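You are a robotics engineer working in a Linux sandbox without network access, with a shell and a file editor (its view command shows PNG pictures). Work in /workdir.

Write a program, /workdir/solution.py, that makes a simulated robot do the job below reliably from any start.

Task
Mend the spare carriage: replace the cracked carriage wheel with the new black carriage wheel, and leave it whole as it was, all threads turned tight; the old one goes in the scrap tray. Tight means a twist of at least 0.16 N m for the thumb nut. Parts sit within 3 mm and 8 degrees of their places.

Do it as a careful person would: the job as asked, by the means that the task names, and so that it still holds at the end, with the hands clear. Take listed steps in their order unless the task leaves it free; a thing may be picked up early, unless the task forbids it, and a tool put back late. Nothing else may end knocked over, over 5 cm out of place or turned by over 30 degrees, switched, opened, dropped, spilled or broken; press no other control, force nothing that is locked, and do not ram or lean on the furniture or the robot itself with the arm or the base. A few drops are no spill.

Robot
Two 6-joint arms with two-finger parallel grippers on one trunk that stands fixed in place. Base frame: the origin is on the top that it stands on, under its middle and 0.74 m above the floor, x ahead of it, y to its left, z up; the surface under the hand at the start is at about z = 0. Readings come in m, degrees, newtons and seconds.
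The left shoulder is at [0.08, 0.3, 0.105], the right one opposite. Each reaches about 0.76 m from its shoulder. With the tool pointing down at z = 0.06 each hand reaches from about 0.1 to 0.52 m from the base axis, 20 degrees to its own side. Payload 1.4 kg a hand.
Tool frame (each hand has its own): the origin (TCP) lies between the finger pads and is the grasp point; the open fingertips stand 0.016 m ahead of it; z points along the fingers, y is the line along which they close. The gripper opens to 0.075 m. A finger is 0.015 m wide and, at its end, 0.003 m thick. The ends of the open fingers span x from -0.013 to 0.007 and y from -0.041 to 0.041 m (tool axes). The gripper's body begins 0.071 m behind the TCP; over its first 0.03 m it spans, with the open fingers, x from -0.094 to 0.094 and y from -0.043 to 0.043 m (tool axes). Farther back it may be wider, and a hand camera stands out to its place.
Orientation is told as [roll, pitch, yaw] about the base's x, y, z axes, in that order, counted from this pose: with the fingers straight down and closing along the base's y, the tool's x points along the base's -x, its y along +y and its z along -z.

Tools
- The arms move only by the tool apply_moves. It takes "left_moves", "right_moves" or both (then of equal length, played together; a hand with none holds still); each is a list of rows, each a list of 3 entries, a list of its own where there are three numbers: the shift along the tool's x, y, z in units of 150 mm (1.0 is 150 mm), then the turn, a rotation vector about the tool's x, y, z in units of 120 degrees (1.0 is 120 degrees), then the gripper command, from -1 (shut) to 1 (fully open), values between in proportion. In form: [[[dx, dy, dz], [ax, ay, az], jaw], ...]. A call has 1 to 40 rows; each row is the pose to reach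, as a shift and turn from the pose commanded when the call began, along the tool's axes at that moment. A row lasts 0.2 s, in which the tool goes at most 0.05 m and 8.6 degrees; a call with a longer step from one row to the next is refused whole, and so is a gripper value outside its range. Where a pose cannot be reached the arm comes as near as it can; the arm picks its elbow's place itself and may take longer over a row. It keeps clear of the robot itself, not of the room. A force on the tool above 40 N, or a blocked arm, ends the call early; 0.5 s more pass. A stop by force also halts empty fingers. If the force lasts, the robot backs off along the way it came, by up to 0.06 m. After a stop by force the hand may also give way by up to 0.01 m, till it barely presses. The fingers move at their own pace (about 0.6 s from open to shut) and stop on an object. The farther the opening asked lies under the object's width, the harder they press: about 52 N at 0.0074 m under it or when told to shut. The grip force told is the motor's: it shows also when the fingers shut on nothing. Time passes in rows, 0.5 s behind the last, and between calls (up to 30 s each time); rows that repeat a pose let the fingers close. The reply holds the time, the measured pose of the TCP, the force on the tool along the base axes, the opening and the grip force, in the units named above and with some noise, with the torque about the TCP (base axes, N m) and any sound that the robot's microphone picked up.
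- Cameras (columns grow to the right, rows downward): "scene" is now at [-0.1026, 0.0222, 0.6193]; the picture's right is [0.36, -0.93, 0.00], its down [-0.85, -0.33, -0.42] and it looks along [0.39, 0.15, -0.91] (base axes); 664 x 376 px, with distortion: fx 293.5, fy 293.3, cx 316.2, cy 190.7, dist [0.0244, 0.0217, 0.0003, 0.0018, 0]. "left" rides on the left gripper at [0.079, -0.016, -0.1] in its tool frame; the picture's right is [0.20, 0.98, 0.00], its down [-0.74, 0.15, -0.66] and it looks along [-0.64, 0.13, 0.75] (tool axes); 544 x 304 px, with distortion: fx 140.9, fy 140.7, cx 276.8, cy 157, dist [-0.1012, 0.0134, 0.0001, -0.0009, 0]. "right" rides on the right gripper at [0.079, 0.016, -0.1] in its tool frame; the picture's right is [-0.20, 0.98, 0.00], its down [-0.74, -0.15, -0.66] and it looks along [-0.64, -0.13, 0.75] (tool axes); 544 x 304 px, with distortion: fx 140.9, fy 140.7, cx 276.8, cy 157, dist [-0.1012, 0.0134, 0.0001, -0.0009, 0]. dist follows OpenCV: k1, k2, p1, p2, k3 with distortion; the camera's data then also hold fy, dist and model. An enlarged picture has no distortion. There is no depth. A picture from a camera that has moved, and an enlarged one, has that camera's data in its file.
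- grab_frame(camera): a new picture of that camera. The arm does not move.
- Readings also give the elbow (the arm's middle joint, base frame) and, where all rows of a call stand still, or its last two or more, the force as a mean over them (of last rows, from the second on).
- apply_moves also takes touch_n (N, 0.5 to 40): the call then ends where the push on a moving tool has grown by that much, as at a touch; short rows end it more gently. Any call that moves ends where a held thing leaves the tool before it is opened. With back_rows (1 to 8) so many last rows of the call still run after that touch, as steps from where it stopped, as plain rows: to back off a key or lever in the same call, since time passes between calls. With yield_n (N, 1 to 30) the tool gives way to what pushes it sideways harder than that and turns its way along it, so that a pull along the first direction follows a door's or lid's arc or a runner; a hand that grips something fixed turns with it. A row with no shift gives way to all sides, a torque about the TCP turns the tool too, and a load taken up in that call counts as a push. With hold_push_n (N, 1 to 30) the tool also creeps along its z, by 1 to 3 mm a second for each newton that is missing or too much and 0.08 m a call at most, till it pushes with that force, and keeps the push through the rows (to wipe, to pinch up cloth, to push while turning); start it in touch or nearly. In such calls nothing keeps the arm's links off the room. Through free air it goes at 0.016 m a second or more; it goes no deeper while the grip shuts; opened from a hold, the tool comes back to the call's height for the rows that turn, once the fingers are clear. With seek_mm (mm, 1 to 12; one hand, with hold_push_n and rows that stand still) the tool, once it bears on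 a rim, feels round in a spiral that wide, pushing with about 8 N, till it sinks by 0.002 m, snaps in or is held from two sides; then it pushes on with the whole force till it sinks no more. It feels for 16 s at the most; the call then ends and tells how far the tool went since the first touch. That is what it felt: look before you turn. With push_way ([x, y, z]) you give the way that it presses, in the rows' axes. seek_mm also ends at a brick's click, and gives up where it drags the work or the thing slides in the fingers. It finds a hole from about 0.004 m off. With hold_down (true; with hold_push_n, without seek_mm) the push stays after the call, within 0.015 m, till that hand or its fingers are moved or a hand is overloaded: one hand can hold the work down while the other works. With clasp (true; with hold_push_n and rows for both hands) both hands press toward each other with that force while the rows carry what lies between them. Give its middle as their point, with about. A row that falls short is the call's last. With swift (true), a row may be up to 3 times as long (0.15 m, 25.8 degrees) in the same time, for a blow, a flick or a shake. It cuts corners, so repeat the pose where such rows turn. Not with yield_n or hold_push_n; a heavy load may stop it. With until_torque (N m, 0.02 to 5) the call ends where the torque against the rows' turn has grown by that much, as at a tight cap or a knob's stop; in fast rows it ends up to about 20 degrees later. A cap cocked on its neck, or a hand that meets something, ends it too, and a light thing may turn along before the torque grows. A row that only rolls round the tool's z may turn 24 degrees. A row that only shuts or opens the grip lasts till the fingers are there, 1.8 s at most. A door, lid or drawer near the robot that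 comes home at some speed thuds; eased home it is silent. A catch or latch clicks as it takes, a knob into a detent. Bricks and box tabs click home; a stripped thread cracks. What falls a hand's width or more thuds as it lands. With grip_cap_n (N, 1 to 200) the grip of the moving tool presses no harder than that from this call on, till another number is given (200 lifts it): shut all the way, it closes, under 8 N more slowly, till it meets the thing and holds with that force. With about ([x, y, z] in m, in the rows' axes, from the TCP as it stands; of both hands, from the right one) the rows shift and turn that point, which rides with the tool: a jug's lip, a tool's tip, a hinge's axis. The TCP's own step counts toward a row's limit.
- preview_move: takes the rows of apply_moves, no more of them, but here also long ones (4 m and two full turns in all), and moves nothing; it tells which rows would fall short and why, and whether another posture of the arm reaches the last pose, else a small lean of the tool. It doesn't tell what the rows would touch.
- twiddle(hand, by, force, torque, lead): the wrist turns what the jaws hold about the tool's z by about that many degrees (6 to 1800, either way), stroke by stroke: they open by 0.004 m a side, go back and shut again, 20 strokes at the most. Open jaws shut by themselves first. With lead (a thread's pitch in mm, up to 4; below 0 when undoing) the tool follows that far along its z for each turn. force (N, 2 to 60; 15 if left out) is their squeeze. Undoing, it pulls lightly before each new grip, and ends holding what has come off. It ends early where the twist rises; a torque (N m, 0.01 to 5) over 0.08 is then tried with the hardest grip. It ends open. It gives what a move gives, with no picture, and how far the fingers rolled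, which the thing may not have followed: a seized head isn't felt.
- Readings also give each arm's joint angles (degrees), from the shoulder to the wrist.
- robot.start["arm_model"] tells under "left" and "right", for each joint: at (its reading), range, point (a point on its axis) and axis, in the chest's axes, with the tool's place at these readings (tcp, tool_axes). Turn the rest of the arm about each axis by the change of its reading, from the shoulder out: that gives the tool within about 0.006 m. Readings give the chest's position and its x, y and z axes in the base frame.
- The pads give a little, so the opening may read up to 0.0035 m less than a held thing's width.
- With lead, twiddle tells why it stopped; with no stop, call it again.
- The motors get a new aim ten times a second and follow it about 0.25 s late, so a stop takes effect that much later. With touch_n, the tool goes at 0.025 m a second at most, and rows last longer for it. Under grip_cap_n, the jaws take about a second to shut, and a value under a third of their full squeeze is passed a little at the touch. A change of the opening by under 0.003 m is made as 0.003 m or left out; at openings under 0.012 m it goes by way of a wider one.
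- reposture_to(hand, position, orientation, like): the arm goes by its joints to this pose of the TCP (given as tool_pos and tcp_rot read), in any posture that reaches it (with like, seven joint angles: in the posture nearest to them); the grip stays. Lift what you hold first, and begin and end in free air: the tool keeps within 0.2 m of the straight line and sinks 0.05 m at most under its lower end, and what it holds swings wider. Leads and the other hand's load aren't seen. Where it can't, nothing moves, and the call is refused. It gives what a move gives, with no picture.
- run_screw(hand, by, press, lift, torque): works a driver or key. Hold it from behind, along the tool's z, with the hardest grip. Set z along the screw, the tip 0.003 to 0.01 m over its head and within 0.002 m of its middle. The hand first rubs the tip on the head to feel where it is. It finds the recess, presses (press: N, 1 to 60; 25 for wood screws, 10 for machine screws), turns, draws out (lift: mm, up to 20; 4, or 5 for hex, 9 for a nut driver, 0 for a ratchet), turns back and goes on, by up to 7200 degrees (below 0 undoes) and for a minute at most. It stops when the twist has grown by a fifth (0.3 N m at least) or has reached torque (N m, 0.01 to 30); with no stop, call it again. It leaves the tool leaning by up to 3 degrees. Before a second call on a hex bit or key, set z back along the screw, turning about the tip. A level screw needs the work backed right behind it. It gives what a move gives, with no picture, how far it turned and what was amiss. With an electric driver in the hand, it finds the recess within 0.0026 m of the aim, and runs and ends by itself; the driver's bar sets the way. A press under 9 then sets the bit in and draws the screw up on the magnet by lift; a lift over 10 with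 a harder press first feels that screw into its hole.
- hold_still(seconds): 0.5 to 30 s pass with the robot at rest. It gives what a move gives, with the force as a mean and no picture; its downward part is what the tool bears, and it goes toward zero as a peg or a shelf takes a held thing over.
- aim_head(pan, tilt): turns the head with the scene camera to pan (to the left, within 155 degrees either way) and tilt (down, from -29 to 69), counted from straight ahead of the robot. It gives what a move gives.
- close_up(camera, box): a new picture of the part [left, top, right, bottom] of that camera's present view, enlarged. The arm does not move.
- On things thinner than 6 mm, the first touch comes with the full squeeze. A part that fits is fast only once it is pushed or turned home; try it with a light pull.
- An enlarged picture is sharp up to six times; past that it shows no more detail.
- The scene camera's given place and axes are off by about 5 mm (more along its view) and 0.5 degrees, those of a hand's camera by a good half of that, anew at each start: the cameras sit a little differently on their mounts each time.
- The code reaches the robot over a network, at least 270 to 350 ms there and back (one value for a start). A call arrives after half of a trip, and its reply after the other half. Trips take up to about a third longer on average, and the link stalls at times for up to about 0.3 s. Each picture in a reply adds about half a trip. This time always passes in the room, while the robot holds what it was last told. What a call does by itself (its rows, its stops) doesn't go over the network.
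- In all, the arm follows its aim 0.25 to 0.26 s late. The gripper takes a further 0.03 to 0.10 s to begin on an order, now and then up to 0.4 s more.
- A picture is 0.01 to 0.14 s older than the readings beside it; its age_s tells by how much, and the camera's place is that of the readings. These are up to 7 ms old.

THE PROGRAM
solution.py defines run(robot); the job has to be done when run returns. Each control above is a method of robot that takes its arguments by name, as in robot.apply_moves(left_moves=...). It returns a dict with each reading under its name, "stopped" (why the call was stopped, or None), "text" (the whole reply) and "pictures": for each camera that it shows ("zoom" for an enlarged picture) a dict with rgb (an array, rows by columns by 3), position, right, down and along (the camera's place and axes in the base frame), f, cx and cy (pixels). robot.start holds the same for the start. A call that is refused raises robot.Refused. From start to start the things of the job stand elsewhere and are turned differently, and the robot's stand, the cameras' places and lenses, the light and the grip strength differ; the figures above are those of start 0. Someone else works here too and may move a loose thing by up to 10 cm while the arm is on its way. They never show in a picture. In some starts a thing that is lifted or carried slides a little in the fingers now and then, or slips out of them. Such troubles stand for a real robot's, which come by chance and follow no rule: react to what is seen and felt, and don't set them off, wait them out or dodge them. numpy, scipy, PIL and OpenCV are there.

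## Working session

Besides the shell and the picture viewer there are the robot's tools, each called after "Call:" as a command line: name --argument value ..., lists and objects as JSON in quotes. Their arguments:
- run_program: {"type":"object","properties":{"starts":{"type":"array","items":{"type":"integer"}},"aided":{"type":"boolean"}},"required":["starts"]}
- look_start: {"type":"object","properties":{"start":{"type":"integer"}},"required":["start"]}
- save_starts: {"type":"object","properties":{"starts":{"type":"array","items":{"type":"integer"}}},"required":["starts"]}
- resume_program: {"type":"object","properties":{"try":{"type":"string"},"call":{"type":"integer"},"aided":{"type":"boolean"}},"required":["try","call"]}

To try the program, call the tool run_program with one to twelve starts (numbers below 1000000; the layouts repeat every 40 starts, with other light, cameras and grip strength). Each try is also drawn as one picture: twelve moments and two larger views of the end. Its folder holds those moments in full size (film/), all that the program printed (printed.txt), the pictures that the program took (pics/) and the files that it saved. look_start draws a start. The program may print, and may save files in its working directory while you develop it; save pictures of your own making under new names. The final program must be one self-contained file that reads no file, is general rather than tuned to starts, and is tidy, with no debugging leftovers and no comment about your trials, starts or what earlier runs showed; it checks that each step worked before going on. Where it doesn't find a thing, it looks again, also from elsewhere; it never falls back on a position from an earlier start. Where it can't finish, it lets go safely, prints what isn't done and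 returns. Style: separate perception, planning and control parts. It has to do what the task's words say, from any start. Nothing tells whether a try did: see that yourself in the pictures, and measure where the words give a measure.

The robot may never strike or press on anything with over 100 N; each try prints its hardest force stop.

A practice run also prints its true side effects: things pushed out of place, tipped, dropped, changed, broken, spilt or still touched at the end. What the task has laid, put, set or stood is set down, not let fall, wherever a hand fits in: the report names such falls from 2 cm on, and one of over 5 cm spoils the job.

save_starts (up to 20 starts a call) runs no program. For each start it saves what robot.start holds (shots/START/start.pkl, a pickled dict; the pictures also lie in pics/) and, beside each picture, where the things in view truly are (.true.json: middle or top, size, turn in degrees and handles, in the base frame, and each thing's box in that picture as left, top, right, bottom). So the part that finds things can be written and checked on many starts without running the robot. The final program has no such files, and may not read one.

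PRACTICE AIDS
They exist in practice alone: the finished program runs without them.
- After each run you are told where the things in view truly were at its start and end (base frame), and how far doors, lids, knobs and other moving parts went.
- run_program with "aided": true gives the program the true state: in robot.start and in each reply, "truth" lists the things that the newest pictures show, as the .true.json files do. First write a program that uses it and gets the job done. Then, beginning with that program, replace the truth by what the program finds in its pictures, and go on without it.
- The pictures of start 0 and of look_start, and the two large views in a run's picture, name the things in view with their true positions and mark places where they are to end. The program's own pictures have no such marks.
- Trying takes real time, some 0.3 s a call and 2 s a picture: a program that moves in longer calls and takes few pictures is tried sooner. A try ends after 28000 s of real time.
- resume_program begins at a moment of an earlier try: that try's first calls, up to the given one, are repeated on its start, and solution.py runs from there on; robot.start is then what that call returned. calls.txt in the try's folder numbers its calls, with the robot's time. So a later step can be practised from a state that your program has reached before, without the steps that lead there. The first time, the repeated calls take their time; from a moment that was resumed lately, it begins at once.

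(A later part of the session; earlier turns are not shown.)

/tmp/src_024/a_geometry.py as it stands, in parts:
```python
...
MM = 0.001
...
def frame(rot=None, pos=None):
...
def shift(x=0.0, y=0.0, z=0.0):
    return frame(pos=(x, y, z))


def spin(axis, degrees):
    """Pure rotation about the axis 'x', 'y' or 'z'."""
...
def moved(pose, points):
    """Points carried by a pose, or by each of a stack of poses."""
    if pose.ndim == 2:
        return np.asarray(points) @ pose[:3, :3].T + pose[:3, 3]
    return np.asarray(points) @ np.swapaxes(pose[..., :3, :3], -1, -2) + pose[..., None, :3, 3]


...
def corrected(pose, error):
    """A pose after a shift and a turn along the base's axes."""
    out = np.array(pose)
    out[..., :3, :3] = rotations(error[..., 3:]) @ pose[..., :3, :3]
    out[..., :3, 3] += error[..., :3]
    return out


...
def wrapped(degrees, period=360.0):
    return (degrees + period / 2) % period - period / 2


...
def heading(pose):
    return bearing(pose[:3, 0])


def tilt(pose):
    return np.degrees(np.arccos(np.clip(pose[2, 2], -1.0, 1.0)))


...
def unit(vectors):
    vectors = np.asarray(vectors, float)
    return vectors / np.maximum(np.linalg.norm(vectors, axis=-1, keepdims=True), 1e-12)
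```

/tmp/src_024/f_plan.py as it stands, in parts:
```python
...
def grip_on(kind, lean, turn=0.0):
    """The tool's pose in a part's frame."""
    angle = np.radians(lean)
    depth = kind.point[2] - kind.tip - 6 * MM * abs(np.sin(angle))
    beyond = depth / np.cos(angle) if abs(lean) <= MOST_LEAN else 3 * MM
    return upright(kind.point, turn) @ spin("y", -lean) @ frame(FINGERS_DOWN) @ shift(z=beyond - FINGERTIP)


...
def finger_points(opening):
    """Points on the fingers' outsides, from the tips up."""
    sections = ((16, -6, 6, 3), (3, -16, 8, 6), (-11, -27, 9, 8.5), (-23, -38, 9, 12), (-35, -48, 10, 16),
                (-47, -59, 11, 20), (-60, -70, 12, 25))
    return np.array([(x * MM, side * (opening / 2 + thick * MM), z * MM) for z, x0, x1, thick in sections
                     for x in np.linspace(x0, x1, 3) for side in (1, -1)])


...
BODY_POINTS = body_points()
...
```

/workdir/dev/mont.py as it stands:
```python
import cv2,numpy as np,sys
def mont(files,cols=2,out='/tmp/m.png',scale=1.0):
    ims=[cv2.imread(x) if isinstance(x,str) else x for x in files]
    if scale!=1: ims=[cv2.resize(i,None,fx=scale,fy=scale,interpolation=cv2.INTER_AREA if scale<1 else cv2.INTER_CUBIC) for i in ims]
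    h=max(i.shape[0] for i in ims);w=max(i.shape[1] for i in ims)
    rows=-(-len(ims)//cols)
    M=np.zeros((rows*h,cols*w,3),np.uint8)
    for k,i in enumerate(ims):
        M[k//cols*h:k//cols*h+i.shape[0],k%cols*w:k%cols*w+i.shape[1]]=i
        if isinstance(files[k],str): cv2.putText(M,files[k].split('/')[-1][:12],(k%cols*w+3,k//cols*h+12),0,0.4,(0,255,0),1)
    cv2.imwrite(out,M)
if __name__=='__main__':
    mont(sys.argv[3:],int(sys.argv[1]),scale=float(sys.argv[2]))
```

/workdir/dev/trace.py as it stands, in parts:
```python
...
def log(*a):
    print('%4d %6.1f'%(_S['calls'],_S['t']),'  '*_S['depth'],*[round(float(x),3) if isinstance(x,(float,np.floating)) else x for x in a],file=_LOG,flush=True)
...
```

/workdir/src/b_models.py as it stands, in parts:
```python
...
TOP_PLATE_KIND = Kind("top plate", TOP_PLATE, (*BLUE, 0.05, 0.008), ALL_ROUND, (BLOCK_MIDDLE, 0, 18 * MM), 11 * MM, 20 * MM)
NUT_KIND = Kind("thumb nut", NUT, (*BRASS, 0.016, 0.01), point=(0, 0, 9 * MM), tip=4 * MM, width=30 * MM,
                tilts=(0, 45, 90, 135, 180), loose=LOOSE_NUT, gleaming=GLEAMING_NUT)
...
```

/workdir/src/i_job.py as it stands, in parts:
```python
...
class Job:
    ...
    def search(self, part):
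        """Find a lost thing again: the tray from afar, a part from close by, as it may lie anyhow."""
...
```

```bash
cd /workdir; awk '$1>=96 && $1<=160' runs/025_start302/log.txt | sed 's/  */ /g; s/array//g; s/thumb nut/nut/g' | grep -v "> rest\|> recover" | cut -c1-230; d=runs/025_start302;  python3 dev/mont.py 3 0.8 $d/f0105_* $d/f0108_* $d/f0111_* $d/f0114_* $d/f0121_* $d/f0456_* $d/f0505_* $d/f0512_* $d/f0609_*
```

```text
 98 195.0 fit thumbnutX 0.74 46 q0.74 d [ 0.4 0.1 -0.7] [-0.4 0.3 -6.6] sd [2.5 0.8 3.5] [1.9 2. 7. ]
 99 195.0 fit thumbnutX 0.56 35 q0.56 d [-0.2 0.5 -0.8] [ 0.7 3.2 -4.1] sd [3.2 0.8 3.2] [4.9 3. 5.2]
 100 195.0 fit thumbnutX 0.53 33 q0.53 d [ 0.8 -0.7 -1.6] [-3. 2.6 2.3] sd [2.7 1.9 2.5] [7.4 1.7 2.2]
 101 195.0 fit thumbnutX 0.49 45 q0.49 d [ 0.7 1. -0.9] [ 2.7 0.2 -4.9] sd [2.9 0.7 3.2] [5. 1.1 4.9]
 102 195.0 fit thumbnutX 0.80 75 q0.80 d [-0.2 -0. -0.4] [-0.4 0. -1.9] sd [1.5 0.4 2.5] [ 0.9 0.8 14.5]
 102 195.0 seek nut [ 291. -249.5 61.3] 0.06 -> (([ 327.1, -222.8, 6.6]), [0.05, -0.01, -1.0]) TRUTH [('nut', ([ 323., -221., 7.]), 180), ('nut', ([395., -18., 60.]), 0), ('nut', ([ 397., -122., 60.]), 0)]
 102 195.0 looked nut(astray 7.5) [326.7 -222.7 13.6 h178 t2.7]
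 102 195.0 > take right nut(astray 7.5) T(cost 33.0 lean 140 end [363.2 -251.1 16.9 h-171 t80.0])
 102 195.0 > close_in right nut(astray 7.5) [-8.4 0.0 -1.0 h0 t40.0] [326.7 -222.7 13.6 h105 t2.7]
 102 195.0 > travel right [328.8 -230.8 54.7 h106 t38.7] 0.047
 104 206.1 fit thumbnutX 0.48 43 q0.48 d [ 7. -1.8 -2.4] [-0.7 1.9 -0. ] sd [0.2 0.1 1.5] [2.1 1.4 0. ]
 105 206.1 fit thumbnutX 0.99 85 q0.99 d [ 7.3 -1.8 0. ] [-0.5 5.1 0. ] sd [0.1 0.1 0.7] [1.2 0.9 0. ]
 105 206.1 follow True [ 319.1 -224.2 6.2] [-0.04, -0.0, -1.0]
 107 208.6 fit thumbnutX 0.47 36 q0.47 d [-1.1 -0.8 -4.6] [-0.7 3.2 -0. ] sd [0.1 0.1 1.3] [2.5 1.9 0. ]
 108 208.6 fit thumbnutX 0.88 69 q0.88 d [-0.7 -0.6 1.1] [-1.1 2.7 0. ] sd [0.1 0.1 0.5] [1.3 1.2 0. ]
 108 208.6 follow True [ 319.4 -224.7 5.1] [-0.09, 0.02, -1.0]
 109 214.1 settled [ 0.5 2.2 16.1] [ 1.5 -0.7 -0. ] sag [-0. -0.1 -0.1 -0.1 0. -0. ]
 110 214.1 fit thumbnutX 0.50 45 q0.50 d [ 0. 1.4 -5.4] [-0.3 -3.4 0. ] sd [0.2 0.1 1.1] [1.1 1. 0. ]
 111 214.1 fit thumbnutX 0.82 72 q0.82 d [-0.1 1.5 -0.9] [-0.7 0.7 0. ] sd [0.1 0.1 0.4] [0.8 0.7 0. ]
 111 214.1 follow True [ 319.5 -223.2 6. ] [-0.1, 0.03, -0.99]
 113 220.2 settled [ 0.9 1.1 16.2] [ 1.3 -1. -0.2] sag [-0. -0.1 -0.1 -0.1 0. -0. ]
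 114 220.2 fit thumbnutX 0.56 50 q0.56 d [ 0.4 0.1 -4. ] [ 0.7 -2. 0. ] sd [0.1 0.1 1. ] [1. 0.9 0. ]
 114 220.2 follow True [ 319.8 -223.3 10. ] [-0.07, 0.02, -1.0]
 116 225.8 settled [0.1 1.6 9.1] [ 0.8 -0.4 -0.3] sag [ 0. 0.1 -0. -0.3 0.2 0. ]
 117 225.8 fit thumbnutX 0.54 49 q0.54 d [ 0. -0.1 -0.8] [-0.5 -2.7 -0. ] sd [0.2 0.1 1. ] [1.2 0.9 0. ]
 118 225.8 fit thumbnutX 0.89 80 q0.89 d [0.5 0.1 4.5] [ 0.3 -0.5 0. ] sd [0.1 0.1 0.4] [0.6 0.5 0. ]
 118 225.8 follow True [ 319. -223.1 5.6] [-0.06, 0.01, -1.0]
 119 230.9 settled [ 0.6 0.9 12.9] [ 1.5 -0.6 -0.2] sag [ 0. 0.1 -0. -0.3 0.2 0. ]
 120 230.9 fit thumbnutX 0.53 47 q0.53 d [-0.6 -0.3 -4.6] [ 1. 0.7 -0. ] sd [0.1 0.1 1. ] [1.4 1.5 0. ]
 121 230.9 fit thumbnutX 0.86 77 q0.86 d [-0.2 -0.1 0.3] [-0.4 -0.1 0. ] sd [0.1 0.1 0.4] [0.7 0.5 0. ]
 121 230.9 follow True [ 319.2 -223.2 5.3] [-0.06, 0.02, -1.0]
 123 237.0 settled [ 0.3 1.3 12.7] [ 1.3 -0.8 -0.1] sag [ 0.1 0.3 0.1 -0.5 0.4 0.2]
 123 237.0 !! TROUBLE the nut does not come between the fingers
 123 237.0 > rise right 0.03089 0.005
 124 239.2 > remove nut(lost 7.5)
 124 239.2 > look_for right nut(lost 7.5) 0.06 [320.7 -221.3 112.0 h-119 t10.0]
 124 239.2 > travel right [320.7 -221.3 112.0 h-119 t10.0] 0.075
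 127 246.7 fit thumbnutX 0.58 36 q0.58 d [-0.6 -0.8 0.9] [-4.5 3.1 0.8] sd [0.9 0.8 1.2] [ 1.7 1.7 19.8]
 128 246.7 fit thumbnutX 0.47 29 q0.47 d [0.4 0.6 0.3] [ 2.1 -1.1 2.2] sd [1.4 1.2 2.7] [4.1 5.8 7.5]
 129 246.7 fit thumbnutX 0.45 28 q0.45 d [-4. -0.6 -1.7] [-4.4 14.8 5.9] sd [3.1 0.8 2.2] [7. 3.8 1.9]
 130 246.7 fit thumbnutX 0.51 45 q0.51 d [ 0.3 0.3 -1.1] [-3. 1.6 0.8] sd [1.9 1.6 0.8] [4.5 7.6 8.9]
 131 246.7 fit thumbnutX 0.76 71 q0.76 d [ 0.3 0.3 -0.2] [ 0.6 -0.3 1.5] sd [0.7 0.8 2.4] [ 0.8 0.8 15.7]
 131 246.7 seek nut [ 319.6 -223.3 12.3] 0.06 -> (([ 324.2, -221.6, 6.8]), [0.04, 0.03, -1.0]) TRUTH [('nut', ([ 323., -221., 7.]), 180), ('nut', ([395., -18., 60.]), 0), ('nut', ([ 397., -122., 60.]), 0)]
 131 246.7 looked nut(astray 7.5) [324.0 -221.8 13.8 h-178 t2.7]
 131 246.7 > take right nut(astray 7.5) T(cost 33.8 lean 150 end [363.5 -251.0 18.6 h-171 t70.0])
 131 246.7 > close_in right nut(astray 7.5) [-6.5 0.0 -2.3 h0 t30.0] [324.0 -221.8 13.8 h-49 t2.7]
 131 246.7 > travel right [319.6 -217.0 56.0 h-50 t30.1] 0.047
 133 256.2 fit thumbnutX 0.88 77 q0.88 d [ 2.4 1.1 -2.2] [ 0.5 0.3 -0. ] sd [0.1 0.1 0.6] [0.9 1. 0. ]
 133 256.2 follow True [ 321.7 -220.7 8.9] [0.03, 0.02, -1.0]
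 135 258.2 fit thumbnutX 0.78 59 q0.78 d [ 1.2 -1. 0.7] [-2.8 -0.3 -0. ] sd [0.1 0.1 0.6] [1.3 1.4 0. ]
 135 258.2 follow True [ 320.6 -221.4 8.2] [0.03, 0.07, -1.0]
 136 263.0 settled [-0.7 -2.4 3.5] [-1.4 -0.5 0.2] sag [-0.1 0.4 0.1 -0.7 0.2 0.2]
 137 263.0 fit thumbnutX 0.83 73 q0.83 d [-0.7 -0.5 -0.6] [ 1.3 -0.3 -0. ] sd [0.1 0.1 0.4] [0.6 0.7 0. ]
 137 263.0 follow True [ 321.4 -222. 8.8] [0.04, 0.05, -1.0]
 138 267.2 settled [-1.1 -2.1 2.6] [-0.8 -0.2 -0. ] sag [-0.1 0.5 0.1 -0.9 0. 0.1]
 139 267.2 fit thumbnutX 0.80 70 q0.80 d [-0.1 -0.3 -0.1] [ 0.2 0.2 -0. ] sd [0.1 0.1 0.4] [0.7 0.8 0. ]
 139 267.2 follow True [ 321.5 -222.3 8.9] [0.04, 0.04, -1.0]
 140 271.3 settled [-1.1 -1.8 2.6] [-0.9 -0.1 -0.1] sag [-0.2 0.5 0.2 -1.1 -0.2 -0. ]
 141 271.3 fit thumbnutX 0.78 69 q0.78 d [ 0. -0.1 -0.4] [ 0.2 0.4 -0. ] sd [0.1 0.1 0.4] [0.8 0.9 0. ]
 141 271.3 follow True [ 321.4 -222.4 9.3] [0.03, 0.04, -1.0]
 142 275.5 settled [-0.9 -1.5 1.8] [-1.1 -0.1 -0. ] sag [-0.3 0.5 0.3 -1.3 -0.4 -0.2]
 143 275.5 fit thumbnutX 0.73 64 q0.73 d [-0.1 0.1 0.3] [-0.6 0.2 -0. ] sd [0.1 0.1 0.5] [0.8 1. 0. ]
 143 275.5 follow True [ 321.4 -222.3 9. ] [0.03, 0.05, -1.0]
 144 279.6 settled [-0.9 -1.9 2.2] [-1.3 -0.3 -0. ] sag [-0.4 0.4 0.3 -1.5 -0.6 -0.3]
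 146 281.4 fit thumbnut 0.77 56 d [ 0.8 0.2 -0.7] [ 0.3 -0.7 -0. ] sd [0.1 0.1 0.6] [0.8 1. 0. ]
 147 284.3 > set_down right [363.5 -251.0 18.6 h-171 t70.0] table
 147 284.3 > travel right [361.9 -251.5 70.0 h-171 t38.2]
 149 289.5 fit thumbnut 0.82 60 d [-0. -0. 1.4] [ 0.4 -0.3 -0. ] sd [0.1 0.1 0.5] [0.7 1. 0. ]
 149 289.5 hold [-5.5 0.0 -5.1 h-0 t32.1] part [2.9 -179.5 60.4 h-171 t70.4] o 28.7 F [3.2, 1.3, 1.3]
 151 294.7 settled [-1.7 -1.4 -4.6] [0.2 0.7 0.1] sag [-0.3 0.2 0.2 -1.4 -0.4 -0.2]
 155 301.5 released [376.9 -248.6 20.7 h-171 t73.4] tool [374.1 -249.6 28.0 h-171 t41.4] F [0.1, 0.5, 0.2] T -0.01 o 46.5
 155 301.5 > rise right 0.02
 156 303.2 > look_for right nut(lost 7.5) 0.06 [369.1 -242.0 110.8 h159 t20.0]
 156 303.2 > travel right [369.1 -242.0 110.8 h159 t20.0] 0.075
 159 306.2 fit thumbnutX 0.16 10 q0.16 d [-0.3 -0.2 -0.1] [-0.3 -1.8 0.2] sd [2.1 1. 2.3] [ 3.4 5.9 18.5]
 160 306.2 fit thumbnutX 0.60 37 q0.60 d [-1.2 -0. 0.3] [-0.8 0.3 -0.5] sd [1.9 1. 1.1] [4.5 7.6 8.8]
```

View /tmp/m.png

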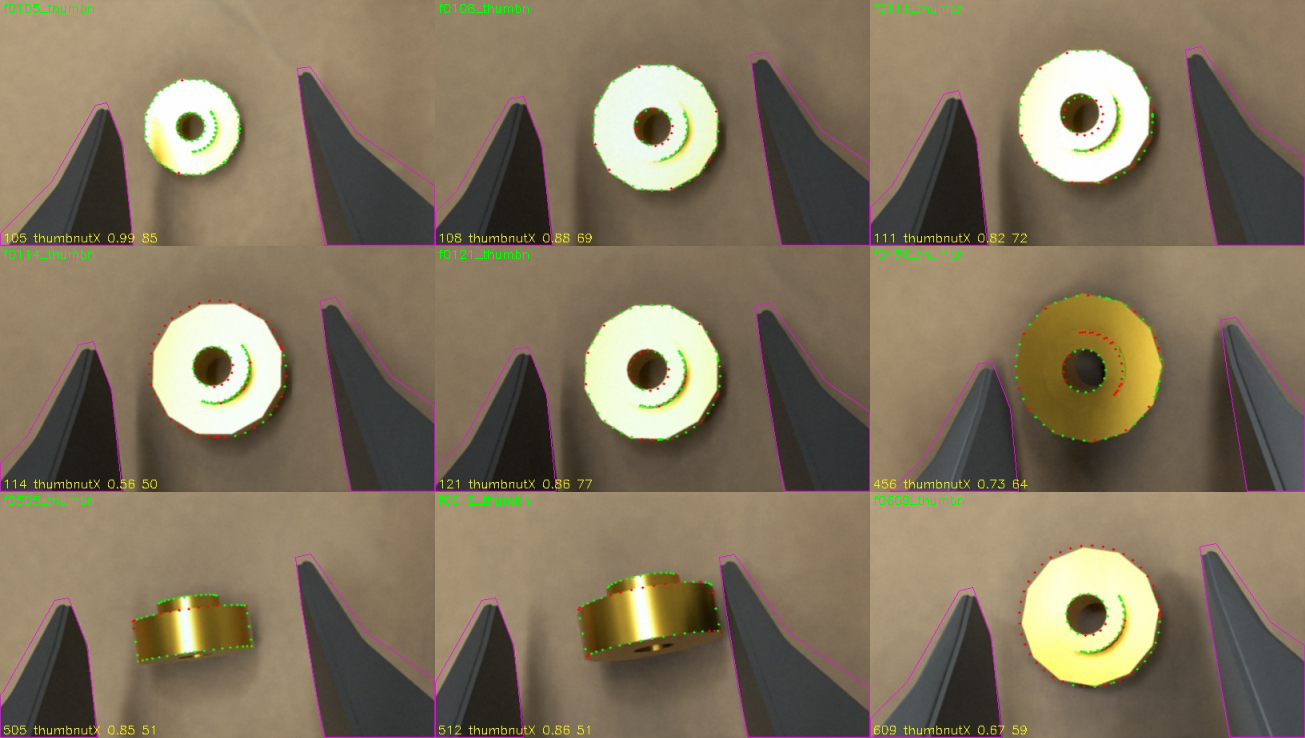

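```bash
cd /workdir/dev; cat > t39.py <<'E'
"""believed tool poses after settling round stray nuts: lean, roll, heights of model points"""
from lib import *
import re
num=lambda s:[float(x) for x in re.findall(r'-?\d+\.?\d*',s)]
rows=[]
for d in sorted(glob.glob('../runs/025_*')):
    L=open(d+'/log.txt').read().split('\n'); cur=None
    for k,l in enumerate(L):
        m=re.search(r'> take (\w+) thumb nut\(astray.*lean (-?\d+)',l)
        if m:
            lean=int(m.group(2)); side=m.group(1); trav=None; cur=[]; continue
        if cur is None: continue
        if '> travel' in l and trav is None: trav=num(l.split('[')[1].split(']')[0])
        if 'follow True' in l: v=num(l.split('True')[1])
        if 'settled' in l:
            e=num(l.split('settled')[1].split('sag')[0])
            z=unit(np.array(v[3:])); best=None
            for t in range(0,360,2):
                x=unit(np.cross((.3,.9,.1),z)); P=frame(np.c_[x,np.cross(z,x),z],np.array(v[:3])*MM)@shift(z=-7*MM)@spin('z',t)
                G=P@grip_on(NUT_KIND,lean); c=abs(wrapped(heading(G)-trav[3]))+abs(180-tilt(G)-trav[4])
                if best is None or c<best[0]: best=c,G
            T=corrected(best[1],np.r_[np.array(e[:3])*MM,np.radians(e[3:])])
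            cur.append((T,e,v))
        if ('TROUBLE' in l or '> set_down' in l):
            if cur:
                T,e,v=cur[-1]; F=moved(T,finger_points(.047))[:,2]*1e3; B=moved(T,BODY_POINTS)[:,2]*1e3
                rows.append((np.degrees(np.arcsin(-T[2,0])),f'{d[-3:]} {l.split()[0]:>4} {side[0]} lean {lean:4d} world {np.degrees(np.arcsin(-T[2,0])):5.1f} roll {np.degrees(np.arcsin(T[2,1])):5.1f} tcp {T[2,3]*1e3:5.1f} tip {F[:6].min():5.1f} back {F[6:].min():5.1f} body {B.min():5.1f} err {np.array(e[:3])} nutz {v[2]} n={len(cur)} '+('FAIL' if 'TROUBLE' in l else 'ok')))
            cur=None
for r in sorted(rows): print(r[1])
E
python3 t39.py
```

```text
rt5  380 l lean  140 world -46.6 roll   1.9 tcp  32.2 tip  16.0 back  17.6 body  11.0 err [ 0.6 -0.4 18.5] nutz 6.6 n=5 FAIL
302 1027 r lean  140 world -46.3 roll  -3.2 tcp  33.0 tip  16.1 back  17.7 body  11.2 err [-0.1 -0.5 20.4] nutz 5.4 n=5 FAIL
302  381 r lean  140 world -45.6 roll  -2.6 tcp  30.5 tip  13.9 back  15.7 body  10.6 err [ 1.  -0.3 18.8] nutz 4.6 n=5 FAIL
t36  414 l lean   50 world -45.5 roll  -5.1 tcp  30.5 tip  12.8 back  14.4 body   8.4 err [ 7.4 -6.  10.9] nutz 10.2 n=5 FAIL
rt5  673 l lean  140 world -45.3 roll   1.7 tcp  30.3 tip  14.0 back  15.9 body  11.9 err [ 3.1 -0.6 16.2] nutz 6.9 n=5 FAIL
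302  616 r lean  140 world -45.2 roll  -1.2 tcp  31.2 tip  15.1 back  17.1 body  13.4 err [-1.8  0.5 10.1] nutz 13.7 n=5 FAIL
rt5  237 l lean  140 world -45.0 roll   2.6 tcp  30.1 tip  13.4 back  15.4 body  11.5 err [ 2.6  0.  16. ] nutz 6.9 n=5 FAIL
rt5  295 l lean   50 world -44.5 roll   1.1 tcp  29.0 tip  12.9 back  15.1 body  12.8 err [-4.2  0.3  8.5] nutz 11.2 n=5 FAIL
302  436 r lean  140 world -44.4 roll  -3.0 tcp  28.1 tip  11.2 back  13.3 body  10.3 err [ 3.4 -1.7 16.7] nutz 4.2 n=5 FAIL
302  520 r lean   50 world -44.4 roll  -0.5 tcp  29.1 tip  13.2 back  15.5 body  13.7 err [-5.9 -0.1 10.5] nutz 9.1 n=5 FAIL
t20  527 l lean   50 world -43.8 roll   1.2 tcp  36.9 tip  20.7 back  23.1 body  21.9 err [-8.4 -6.2 10.7] nutz 16.5 n=5 FAIL
302  935 r lean   50 world -43.6 roll   0.3 tcp  28.9 tip  13.1 back  15.6 body  15.2 err [0.2 0.7 6.2] nutz 13.3 n=5 FAIL
t28  491 l lean  140 world -43.6 roll   1.8 tcp  29.7 tip  13.1 back  15.5 body  14.6 err [-2.2 -0.9 15.5] nutz 6.8 n=5 FAIL
302  798 r lean  140 world -43.4 roll  -0.2 tcp  27.5 tip  11.7 back  14.2 body  14.4 err [-1.5 -0.8 11.2] nutz 8.8 n=5 FAIL
t28  622 l lean  140 world -43.4 roll   0.5 tcp  29.2 tip  13.2 back  15.8 body  15.8 err [-1.1  0.1 14.8] nutz 7.0 n=5 FAIL
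t20  338 l lean  140 world -43.4 roll  -0.2 tcp  26.5 tip  10.7 back  13.3 body  13.4 err [0.9 0.6 9.2] nutz 9.8 n=5 FAIL
rt5  699 l lean  140 world -43.3 roll  -3.3 tcp  27.6 tip  10.3 back  12.7 body  11.7 err [-1.2  0.8 10. ] nutz 10.0 n=5 FAIL
302  644 r lean  140 world -43.3 roll  -0.5 tcp  26.6 tip  10.7 back  13.2 body  13.5 err [-2.8  1.3  6.8] nutz 12.2 n=5 FAIL
rt5  126 l lean  140 world -43.2 roll   2.7 tcp  28.6 tip  11.6 back  14.1 body  13.6 err [ 1.4 -0.5  8.7] nutz 12.4 n=5 FAIL
302  123 r lean  140 world -43.1 roll  -1.8 tcp  25.6 tip   9.0 back  11.6 body  11.6 err [ 0.3  1.3 12.7] nutz 5.3 n=5 FAIL
t20  311 l lean  140 world -43.0 roll   4.7 tcp  29.4 tip  11.6 back  13.9 body  12.8 err [ 1.6 -0.5 13.3] nutz 8.5 n=5 FAIL
t13  454 l lean  140 world -43.0 roll   1.1 tcp  27.3 tip  11.0 back  13.7 body  14.2 err [2.  0.5 7. ] nutz 12.8 n=5 FAIL
t20  113 l lean  140 world -42.9 roll  -0.8 tcp  25.4 tip   9.3 back  11.9 body  12.7 err [1.8 0.5 8.5] nutz 9.4 n=5 FAIL
302  827 r lean  140 world -42.7 roll  -3.5 tcp  27.4 tip  10.0 back  12.6 body  12.6 err [-0.7 -0.2  8.3] nutz 11.5 n=5 FAIL
t36  123 l lean  140 world -42.6 roll  -0.9 tcp  29.7 tip  13.4 back  16.2 body  17.5 err [2.3 0.1 8.1] nutz 14.1 n=5 FAIL
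t28  646 l lean  140 world -42.2 roll   4.2 tcp  25.6 tip   7.9 back  10.5 body  11.1 err [-1.8  1.6 10.6] nutz 7.4 n=2 FAIL
t20  365 l lean  140 world -42.1 roll   0.9 tcp  40.2 tip  23.8 back  26.7 body  29.0 err [-4.1 -0.2 26. ] nutz 6.5 n=5 FAIL
t13  207 l lean  140 world -42.0 roll   2.3 tcp  26.2 tip   9.3 back  12.1 body  14.0 err [0.4 0.1 6. ] nutz 12.6 n=5 FAIL
rt5  409 l lean  140 world -41.9 roll  -0.8 tcp  23.4 tip   7.1 back  10.1 body  12.8 err [-2.3  0.8  9.2] nutz 6.4 n=5 FAIL
t36  858 l lean  140 world -41.7 roll   3.4 tcp  26.2 tip   8.7 back  11.6 body  13.5 err [-0.9 -0.3 10.5] nutz 8.1 n=5 FAIL
t20  479 l lean   50 world -41.6 roll   2.0 tcp  23.4 tip   6.6 back   9.5 body  12.4 err [-0.5  0.6  0.9] nutz 12.9 n=1 ok
t36  491 l lean  140 world -41.3 roll  -0.9 tcp  25.7 tip   9.3 back  12.4 body  16.1 err [ 0.4 -0.1  8.6] nutz 9.3 n=5 FAIL
t36  532 l lean  140 world -41.2 roll  -0.9 tcp  25.7 tip   9.3 back  12.5 body  16.4 err [ 0.5 -0.7  7.5] nutz 10.4 n=5 FAIL
t36  750 l lean  140 world -41.2 roll  -0.8 tcp  24.6 tip   8.3 back  11.5 body  15.5 err [-0.1 -2.7  7.5] nutz 9.4 n=5 FAIL
t36  331 l lean  140 world -41.1 roll   0.0 tcp  25.6 tip   9.6 back  12.8 body  17.3 err [-1.5 -1.9  8.9] nutz 8.9 n=5 FAIL
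rt5  610 l lean   50 world -41.0 roll   1.2 tcp  25.7 tip   9.2 back  12.4 body  16.7 err [ 0.8 -0.2  0.9] nutz 15.1 n=3 ok
t36  273 l lean  140 world -40.5 roll   0.1 tcp  25.4 tip   9.3 back  12.6 body  18.2 err [ 0.8 -2.3  7. ] nutz 10.6 n=5 FAIL
rt5  815 l lean   50 world -40.5 roll   1.5 tcp  24.3 tip   7.5 back  10.8 body  16.0 err [ 0.4  0.8 -0.3] nutz 14.7 n=1 ok
t28  400 l lean  140 world -39.9 roll  -2.3 tcp  21.7 tip   4.5 back   8.0 body  13.8 err [ 0.9 -0.1  5.1] nutz 8.6 n=5 ok
t13  356 l lean  140 world -38.2 roll   1.4 tcp  20.0 tip   3.1 back   7.1 body  16.4 err [1.  0.9 0.6] nutz 11.2 n=2 ok
rt5  521 l lean  140 world -38.0 roll   0.5 tcp  18.9 tip   2.4 back   6.4 body  16.5 err [-0.9  1.3 -0.2] nutz 10.8 n=2 ok
t28  666 l lean  140 world -37.8 roll   1.9 tcp  21.5 tip   4.3 back   8.3 body  18.3 err [-1.4  5.5  4.3] nutz 9.2 n=5 FAIL
t13  232 l lean  150 world -33.5 roll  -0.1 tcp  18.5 tip   1.8 back   7.1 body  25.7 err [-3.3 -0.2 -0. ] nutz 9.5 n=5 ok
t36  560 l lean  150 world -33.5 roll   0.9 tcp  19.6 tip   2.5 back   7.8 body  26.2 err [-2.5 -0.7  2.1] nutz 8.4 n=5 ok
t36  508 l lean  150 world -33.0 roll   0.2 tcp  19.1 tip   2.3 back   7.8 body  27.3 err [-0.5  1.1 -0.2] nutz 10.3 n=1 FAIL
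t36  776 l lean  150 world -32.9 roll   3.4 tcp  20.7 tip   2.4 back   7.7 body  26.2 err [-2.7  1.5  3.8] nutz 7.8 n=5 ok
t20  383 l lean  150 world -32.4 roll  -0.1 tcp  18.3 tip   1.6 back   7.2 body  27.9 err [-0.5 -0.4 -0.4] nutz 9.7 n=1 ok
t36  142 l lean  150 world -32.3 roll   1.6 tcp  20.8 tip   3.3 back   8.9 body  29.2 err [ 1.1 -1.   0.5] nutz 11.3 n=2 ok
302  460 r lean  150 world -31.8 roll  -1.8 tcp  19.5 tip   1.9 back   7.6 body  28.6 err [-4.9  0.7  3.9] nutz 6.4 n=5 FAIL
t28  690 l lean  150 world -31.7 roll   3.2 tcp  21.7 tip   3.5 back   9.1 body  29.7 err [-0.6 -0.6 -0.3] nutz 12.9 n=4 ok
rt5  438 l lean  150 world -31.7 roll  -0.2 tcp  18.3 tip   1.5 back   7.3 body  29.2 err [ 0.6 -0.2  0.1] nutz 9.2 n=1 ok
rt5  142 l lean  150 world -31.4 roll  -1.3 tcp  19.0 tip   1.6 back   7.4 body  29.5 err [-0.5  0.   0.4] nutz 9.4 n=1 ok
t20  630 l lean   60 world -31.3 roll   1.9 tcp  24.8 tip   7.1 back  12.9 body  34.9 err [ 0.7  0.3 -2.5] nutz 16.2 n=5 ok
t28  169 l lean   60 world -31.1 roll   1.0 tcp  24.0 tip   6.7 back  12.6 body  35.4 err [-0.   0.  -1.8] nutz 14.7 n=3 ok
t13  471 l lean  150 world -30.7 roll   3.3 tcp  20.6 tip   2.3 back   8.2 body  30.6 err [-0.   1.2 -1.2] nutz 12.6 n=1 ok
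t20  597 l lean  150 world -30.6 roll   1.4 tcp  19.4 tip   1.9 back   8.0 body  31.5 err [-0.6 -0.3  2.9] nutz 7.3 n=5 ok
t28  510 l lean  150 world -30.5 roll   3.3 tcp  21.2 tip   2.9 back   8.8 body  31.6 err [-0.5 -0.1  1.2] nutz 10.8 n=2 ok
t36  662 l lean  150 world -30.5 roll   0.7 tcp  17.9 tip   0.8 back   6.9 body  30.8 err [-1.9  1.7  2.3] nutz 6.3 n=5 ok
t28  308 l lean  150 world -30.3 roll   1.9 tcp  22.2 tip   4.5 back  10.6 body  34.4 err [-0.1  0.8  3. ] nutz 9.9 n=5 ok
302  147 r lean  150 world -30.1 roll  -2.5 tcp  20.6 tip   2.5 back   8.6 body  32.5 err [-0.9 -1.9  2.2] nutz 9.0 n=5 ok
302  406 r lean  150 world -30.1 roll  -3.2 tcp  20.4 tip   2.1 back   8.1 body  31.7 err [ 0.6 -0.7  3.3] nutz 7.8 n=5 FAIL
t36  301 l lean  150 world -30.1 roll   3.4 tcp  18.6 tip   0.3 back   6.3 body  29.9 err [-1.  -0.5 -1.4] nutz 10.7 n=5 ok
302 1044 r lean  150 world -29.8 roll  -1.1 tcp  19.6 tip   2.2 back   8.4 body  33.4 err [ 0.4 -0.1  1.8] nutz 8.5 n=1 ok
t28  247 l lean  150 world -29.8 roll   2.6 tcp  22.2 tip   4.2 back  10.4 body  34.9 err [0.5 2.3 3.7] nutz 9.2 n=5 ok
302  851 r lean  150 world -29.7 roll  -4.1 tcp  20.3 tip   1.6 back   7.7 body  31.6 err [-0.5 -0.8  3.6] nutz 7.5 n=5 ok
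t28  215 l lean  150 world -29.5 roll   2.1 tcp  22.0 tip   4.2 back  10.4 body  35.6 err [-0.4 -0.4  3.7] nutz 9.0 n=5 ok
rt5  720 l lean  150 world -29.4 roll   2.5 tcp  18.0 tip   0.0 back   6.3 body  31.4 err [-0.5 -0.1 -0.2] nutz 8.9 n=2 ok
302  315 r lean  150 world -29.3 roll  -2.9 tcp  20.0 tip   1.8 back   8.1 body  33.4 err [-0.9  0.1  2.7] nutz 8.0 n=5 ok
t36  243 l lean  150 world -29.2 roll   3.6 tcp  22.2 tip   3.7 back   9.9 body  35.0 err [-1.5  1.4  3.9] nutz 9.0 n=5 ok
t20  223 l lean  150 world -28.5 roll   2.3 tcp  18.8 tip   0.8 back   7.3 body  34.3 err [ 0.2 -1.6  2.3] nutz 7.1 n=5 ok
t20  140 l lean  150 world -28.0 roll   1.9 tcp  20.7 tip   2.8 back   9.5 body  37.5 err [ 2.  -1.6 -1.5] nutz 12.7 n=5 ok
302  703 r lean  150 world -27.7 roll  -3.4 tcp  18.7 tip   0.2 back   6.9 body  34.8 err [ 1.  -0.8  2.8] nutz 6.4 n=5 ok
302  233 r lean  150 world -27.3 roll  -3.0 tcp  20.0 tip   1.7 back   8.5 body  37.4 err [-0.2 -0.5 -0.1] nutz 10.6 n=3 ok
302  346 r lean  150 world -27.2 roll  -2.8 tcp  18.2 tip  -0.1 back   6.8 body  35.9 err [ 0.8 -0.2 -1.6] nutz 10.3 n=3 ok
t13  503 l lean   70 world -22.2 roll   2.5 tcp  23.1 tip   4.9 back  13.0 body  51.1 err [-1.   1.1 -3.5] nutz 14.6 n=5 ok
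t28  429 l lean   70 world -21.7 roll  -0.7 tcp  21.3 tip   3.9 back  12.2 body  51.8 err [-0.  -1.  -3.7] nutz 13.0 n=5 ok
t13  384 l lean   70 world -21.4 roll  -1.4 tcp  26.3 tip   8.6 back  16.9 body  56.8 err [0.5 0.2 0.1] nutz 14.2 n=3 ok
t28  565 l lean   70 world -21.1 roll   1.8 tcp  26.2 tip   8.3 back  16.7 body  56.9 err [ 0.9 -1.1  0.3] nutz 13.9 n=1 ok
t20  170 l lean   70 world -21.1 roll  -0.1 tcp  24.2 tip   7.0 back  15.6 body  56.5 err [-0.  -0.1 -1.4] nutz 13.5 n=4 ok
t20  415 l lean   70 world -21.1 roll  -2.2 tcp  23.7 tip   5.6 back  14.0 body  54.2 err [ 0.6 -0.8 -2.8] nutz 14.4 n=5 ok
t13  266 l lean   70 world -21.0 roll   0.9 tcp  24.5 tip   7.0 back  15.5 body  56.2 err [ 2.6  2.  -1.9] nutz 14.4 n=5 ok
rt5  750 l lean   80 world -11.8 roll  -0.2 tcp  25.8 tip   8.8 back  19.5 body  76.0 err [-0.6 -0.6 -1.4] nutz 14.5 n=4 ok
302  732 r lean   80 world -11.1 roll   1.4 tcp  25.4 tip   7.9 back  18.7 body  75.7 err [ 0.1  0.3 -2. ] nutz 14.7 n=4 ok
302  884 r lean   80 world -11.0 roll   1.3 tcp  25.4 tip   8.0 back  18.7 body  75.9 err [ 0.8  0.3 -2.1] nutz 14.8 n=5 ok
302  179 r lean   80 world -10.9 roll   1.9 tcp  24.6 tip   6.9 back  17.6 body  74.9 err [ 1.7  0.5 -2.2] nutz 14.1 n=5 ok
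302  261 r lean   80 world -10.7 roll  -1.2 tcp  26.3 tip   8.9 back  19.8 body  77.5 err [1.9 0.2 0. ] nutz 13.6 n=3 ok
t13  148 l lean   80 world -10.6 roll   1.0 tcp  31.1 tip  13.8 back  24.7 body  82.7 err [-0.3 -1.2  5.8] nutz 12.6 n=5 ok
t20  544 l lean  -80 world  12.2 roll   0.7 tcp  26.5 tip   9.3 back  21.5 body  75.7 err [ 0.3 -0.1 -0.3] nutz 14.2 n=1 ok
302  672 r lean  150 world  15.9 roll  -2.7 tcp 101.3 tip  83.1 back  94.9 body 142.4 err [-16.4  -8.7  85. ] nutz 7.3 n=5 FAIL
t13  547 l lean  -70 world  20.2 roll   0.9 tcp  25.9 tip   8.4 back  19.9 body  59.7 err [ 1.   0.1 -0.9] nutz 14.6 n=1 ok
t36  883 l lean -150 world  29.7 roll  -0.6 tcp  17.3 tip   0.1 back  10.4 body  32.1 err [-1.6  5.4  1. ] nutz 7.1 n=5 ok
302  964 r lean  -60 world  29.8 roll   0.1 tcp  24.2 tip   7.3 back  17.5 body  38.9 err [-1.2  1.6 -2.5] nutz 15.4 n=5 ok
rt5  262 l lean -150 world  30.1 roll   1.3 tcp  18.5 tip   1.1 back  11.3 body  32.2 err [-2.3  2.4  1.4] nutz 8.0 n=5 ok
302  486 r lean -150 world  30.6 roll   0.5 tcp  17.5 tip   0.5 back  10.6 body  30.6 err [-3.7 -1.2  1.2] nutz 7.2 n=5 ok
302  550 r lean  -50 world  39.5 roll   0.3 tcp  21.7 tip   5.4 back  14.1 body  16.5 err [-0.7 -1.  -3.6] nutz 15.2 n=5 ok
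t36  363 l lean -140 world  39.6 roll   0.3 tcp  17.0 tip   0.7 back   9.5 body  11.7 err [-2.6  5.9  2.1] nutz 7.0 n=5 FAIL
rt5  326 l lean  -50 world  39.7 roll   2.3 tcp  23.7 tip   6.5 back  15.0 body  16.9 err [-0.1 -0.6 -2.2] nutz 15.8 n=5 ok
t28  337 r lean  -50 world  39.9 roll  -1.0 tcp  29.3 tip  12.7 back  21.3 body  22.9 err [0.4 0.6 0.8] nutz 18.5 n=2 ok
t36  445 l lean  -50 world  40.0 roll   2.6 tcp  22.4 tip   5.2 back  13.7 body  15.1 err [ 1.8 -0.8 -2. ] nutz 14.5 n=5 ok
t36  599 r lean  -50 world  40.0 roll  -3.7 tcp  29.9 tip  12.2 back  20.6 body  21.7 err [0.4 1.2 0.9] nutz 19.1 n=5 ok
t28  545 r lean  -50 world  40.1 roll   0.5 tcp  24.4 tip   8.0 back  16.7 body  17.8 err [-5.1 -2.8 -4.3] nutz 18.7 n=5 FAIL
t28  719 r lean  -50 world  40.2 roll  -0.6 tcp  30.6 tip  14.2 back  22.8 body  23.8 err [0.  0.  1.9] nutz 18.7 n=2 ok
t36  699 r lean  -50 world  40.3 roll  -2.1 tcp  24.7 tip   7.7 back  16.2 body  16.9 err [-1.5 -0.6 -3.3] nutz 18.2 n=5 ok
t36  173 r lean  -50 world  40.3 roll  -0.4 tcp  33.3 tip  17.0 back  25.6 body  26.3 err [-1.7 -0.6 -0.1] nutz 23.4 n=2 ok
t36  380 l lean -140 world  40.8 roll   0.4 tcp  18.1 tip   1.9 back  10.4 body  10.2 err [0.9 1.5 0.7] nutz 9.5 n=1 ok
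t28  141 l lean -140 world  41.2 roll  -0.7 tcp  18.0 tip   1.7 back  10.1 body   9.2 err [-1.   1.3  1.8] nutz 8.4 n=5 ok
t36  803 r lean  -50 world  41.5 roll  -2.5 tcp  30.4 tip  13.3 back  21.6 body  19.9 err [ 1.  -0.   1.4] nutz 19.4 n=1 ok
rt5  553 r lean  -50 world  42.6 roll  -2.0 tcp  35.4 tip  18.7 back  26.8 body  23.0 err [0.5 0.4 0.9] nutz 25.0 n=3 ok
rt5  175 r lean  -50 world  43.1 roll  -1.5 tcp  35.6 tip  19.1 back  27.2 body  22.5 err [-0.6  1.5  1. ] nutz 25.2 n=3 ok
rt5  465 r lean  -50 world  44.7 roll   0.3 tcp  33.2 tip  17.5 back  25.3 body  17.3 err [ 0.8 -0.1  0.1] nutz 24.1 n=1 ok
```

```bash
cd /workdir; ls; wc -l src/*.py; cat dev/build.sh; ls runs | tail -20
```

```text
dev
log.txt
pics
runs
sends.txt
shots
solution.py
src
start0
   131 src/a_geometry.py
   299 src/b_models.py
   225 src/c_fit.py
   234 src/d_scene.py
   172 src/dd_eye.py
    97 src/e_kin.py
   254 src/f_plan.py
   244 src/g_arm.py
   356 src/h_worker.py
   281 src/i_job.py
  2293 total
#!/bin/bash
# usage: build.sh [extra files]
cd /workdir; cat src/*.py "$@" > solution.py; python3 -m py_compile solution.py && rm -rf __pycache__
023_start251
023_start252
024_start281
024_start282
024_start286
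024_start293
024_start294
024_start298
024_start299
024_start300
024_start301
024_start302
024_start308
024_start319
025_start13
025_start20
025_start28
025_start302
025_start36
025_start5
```

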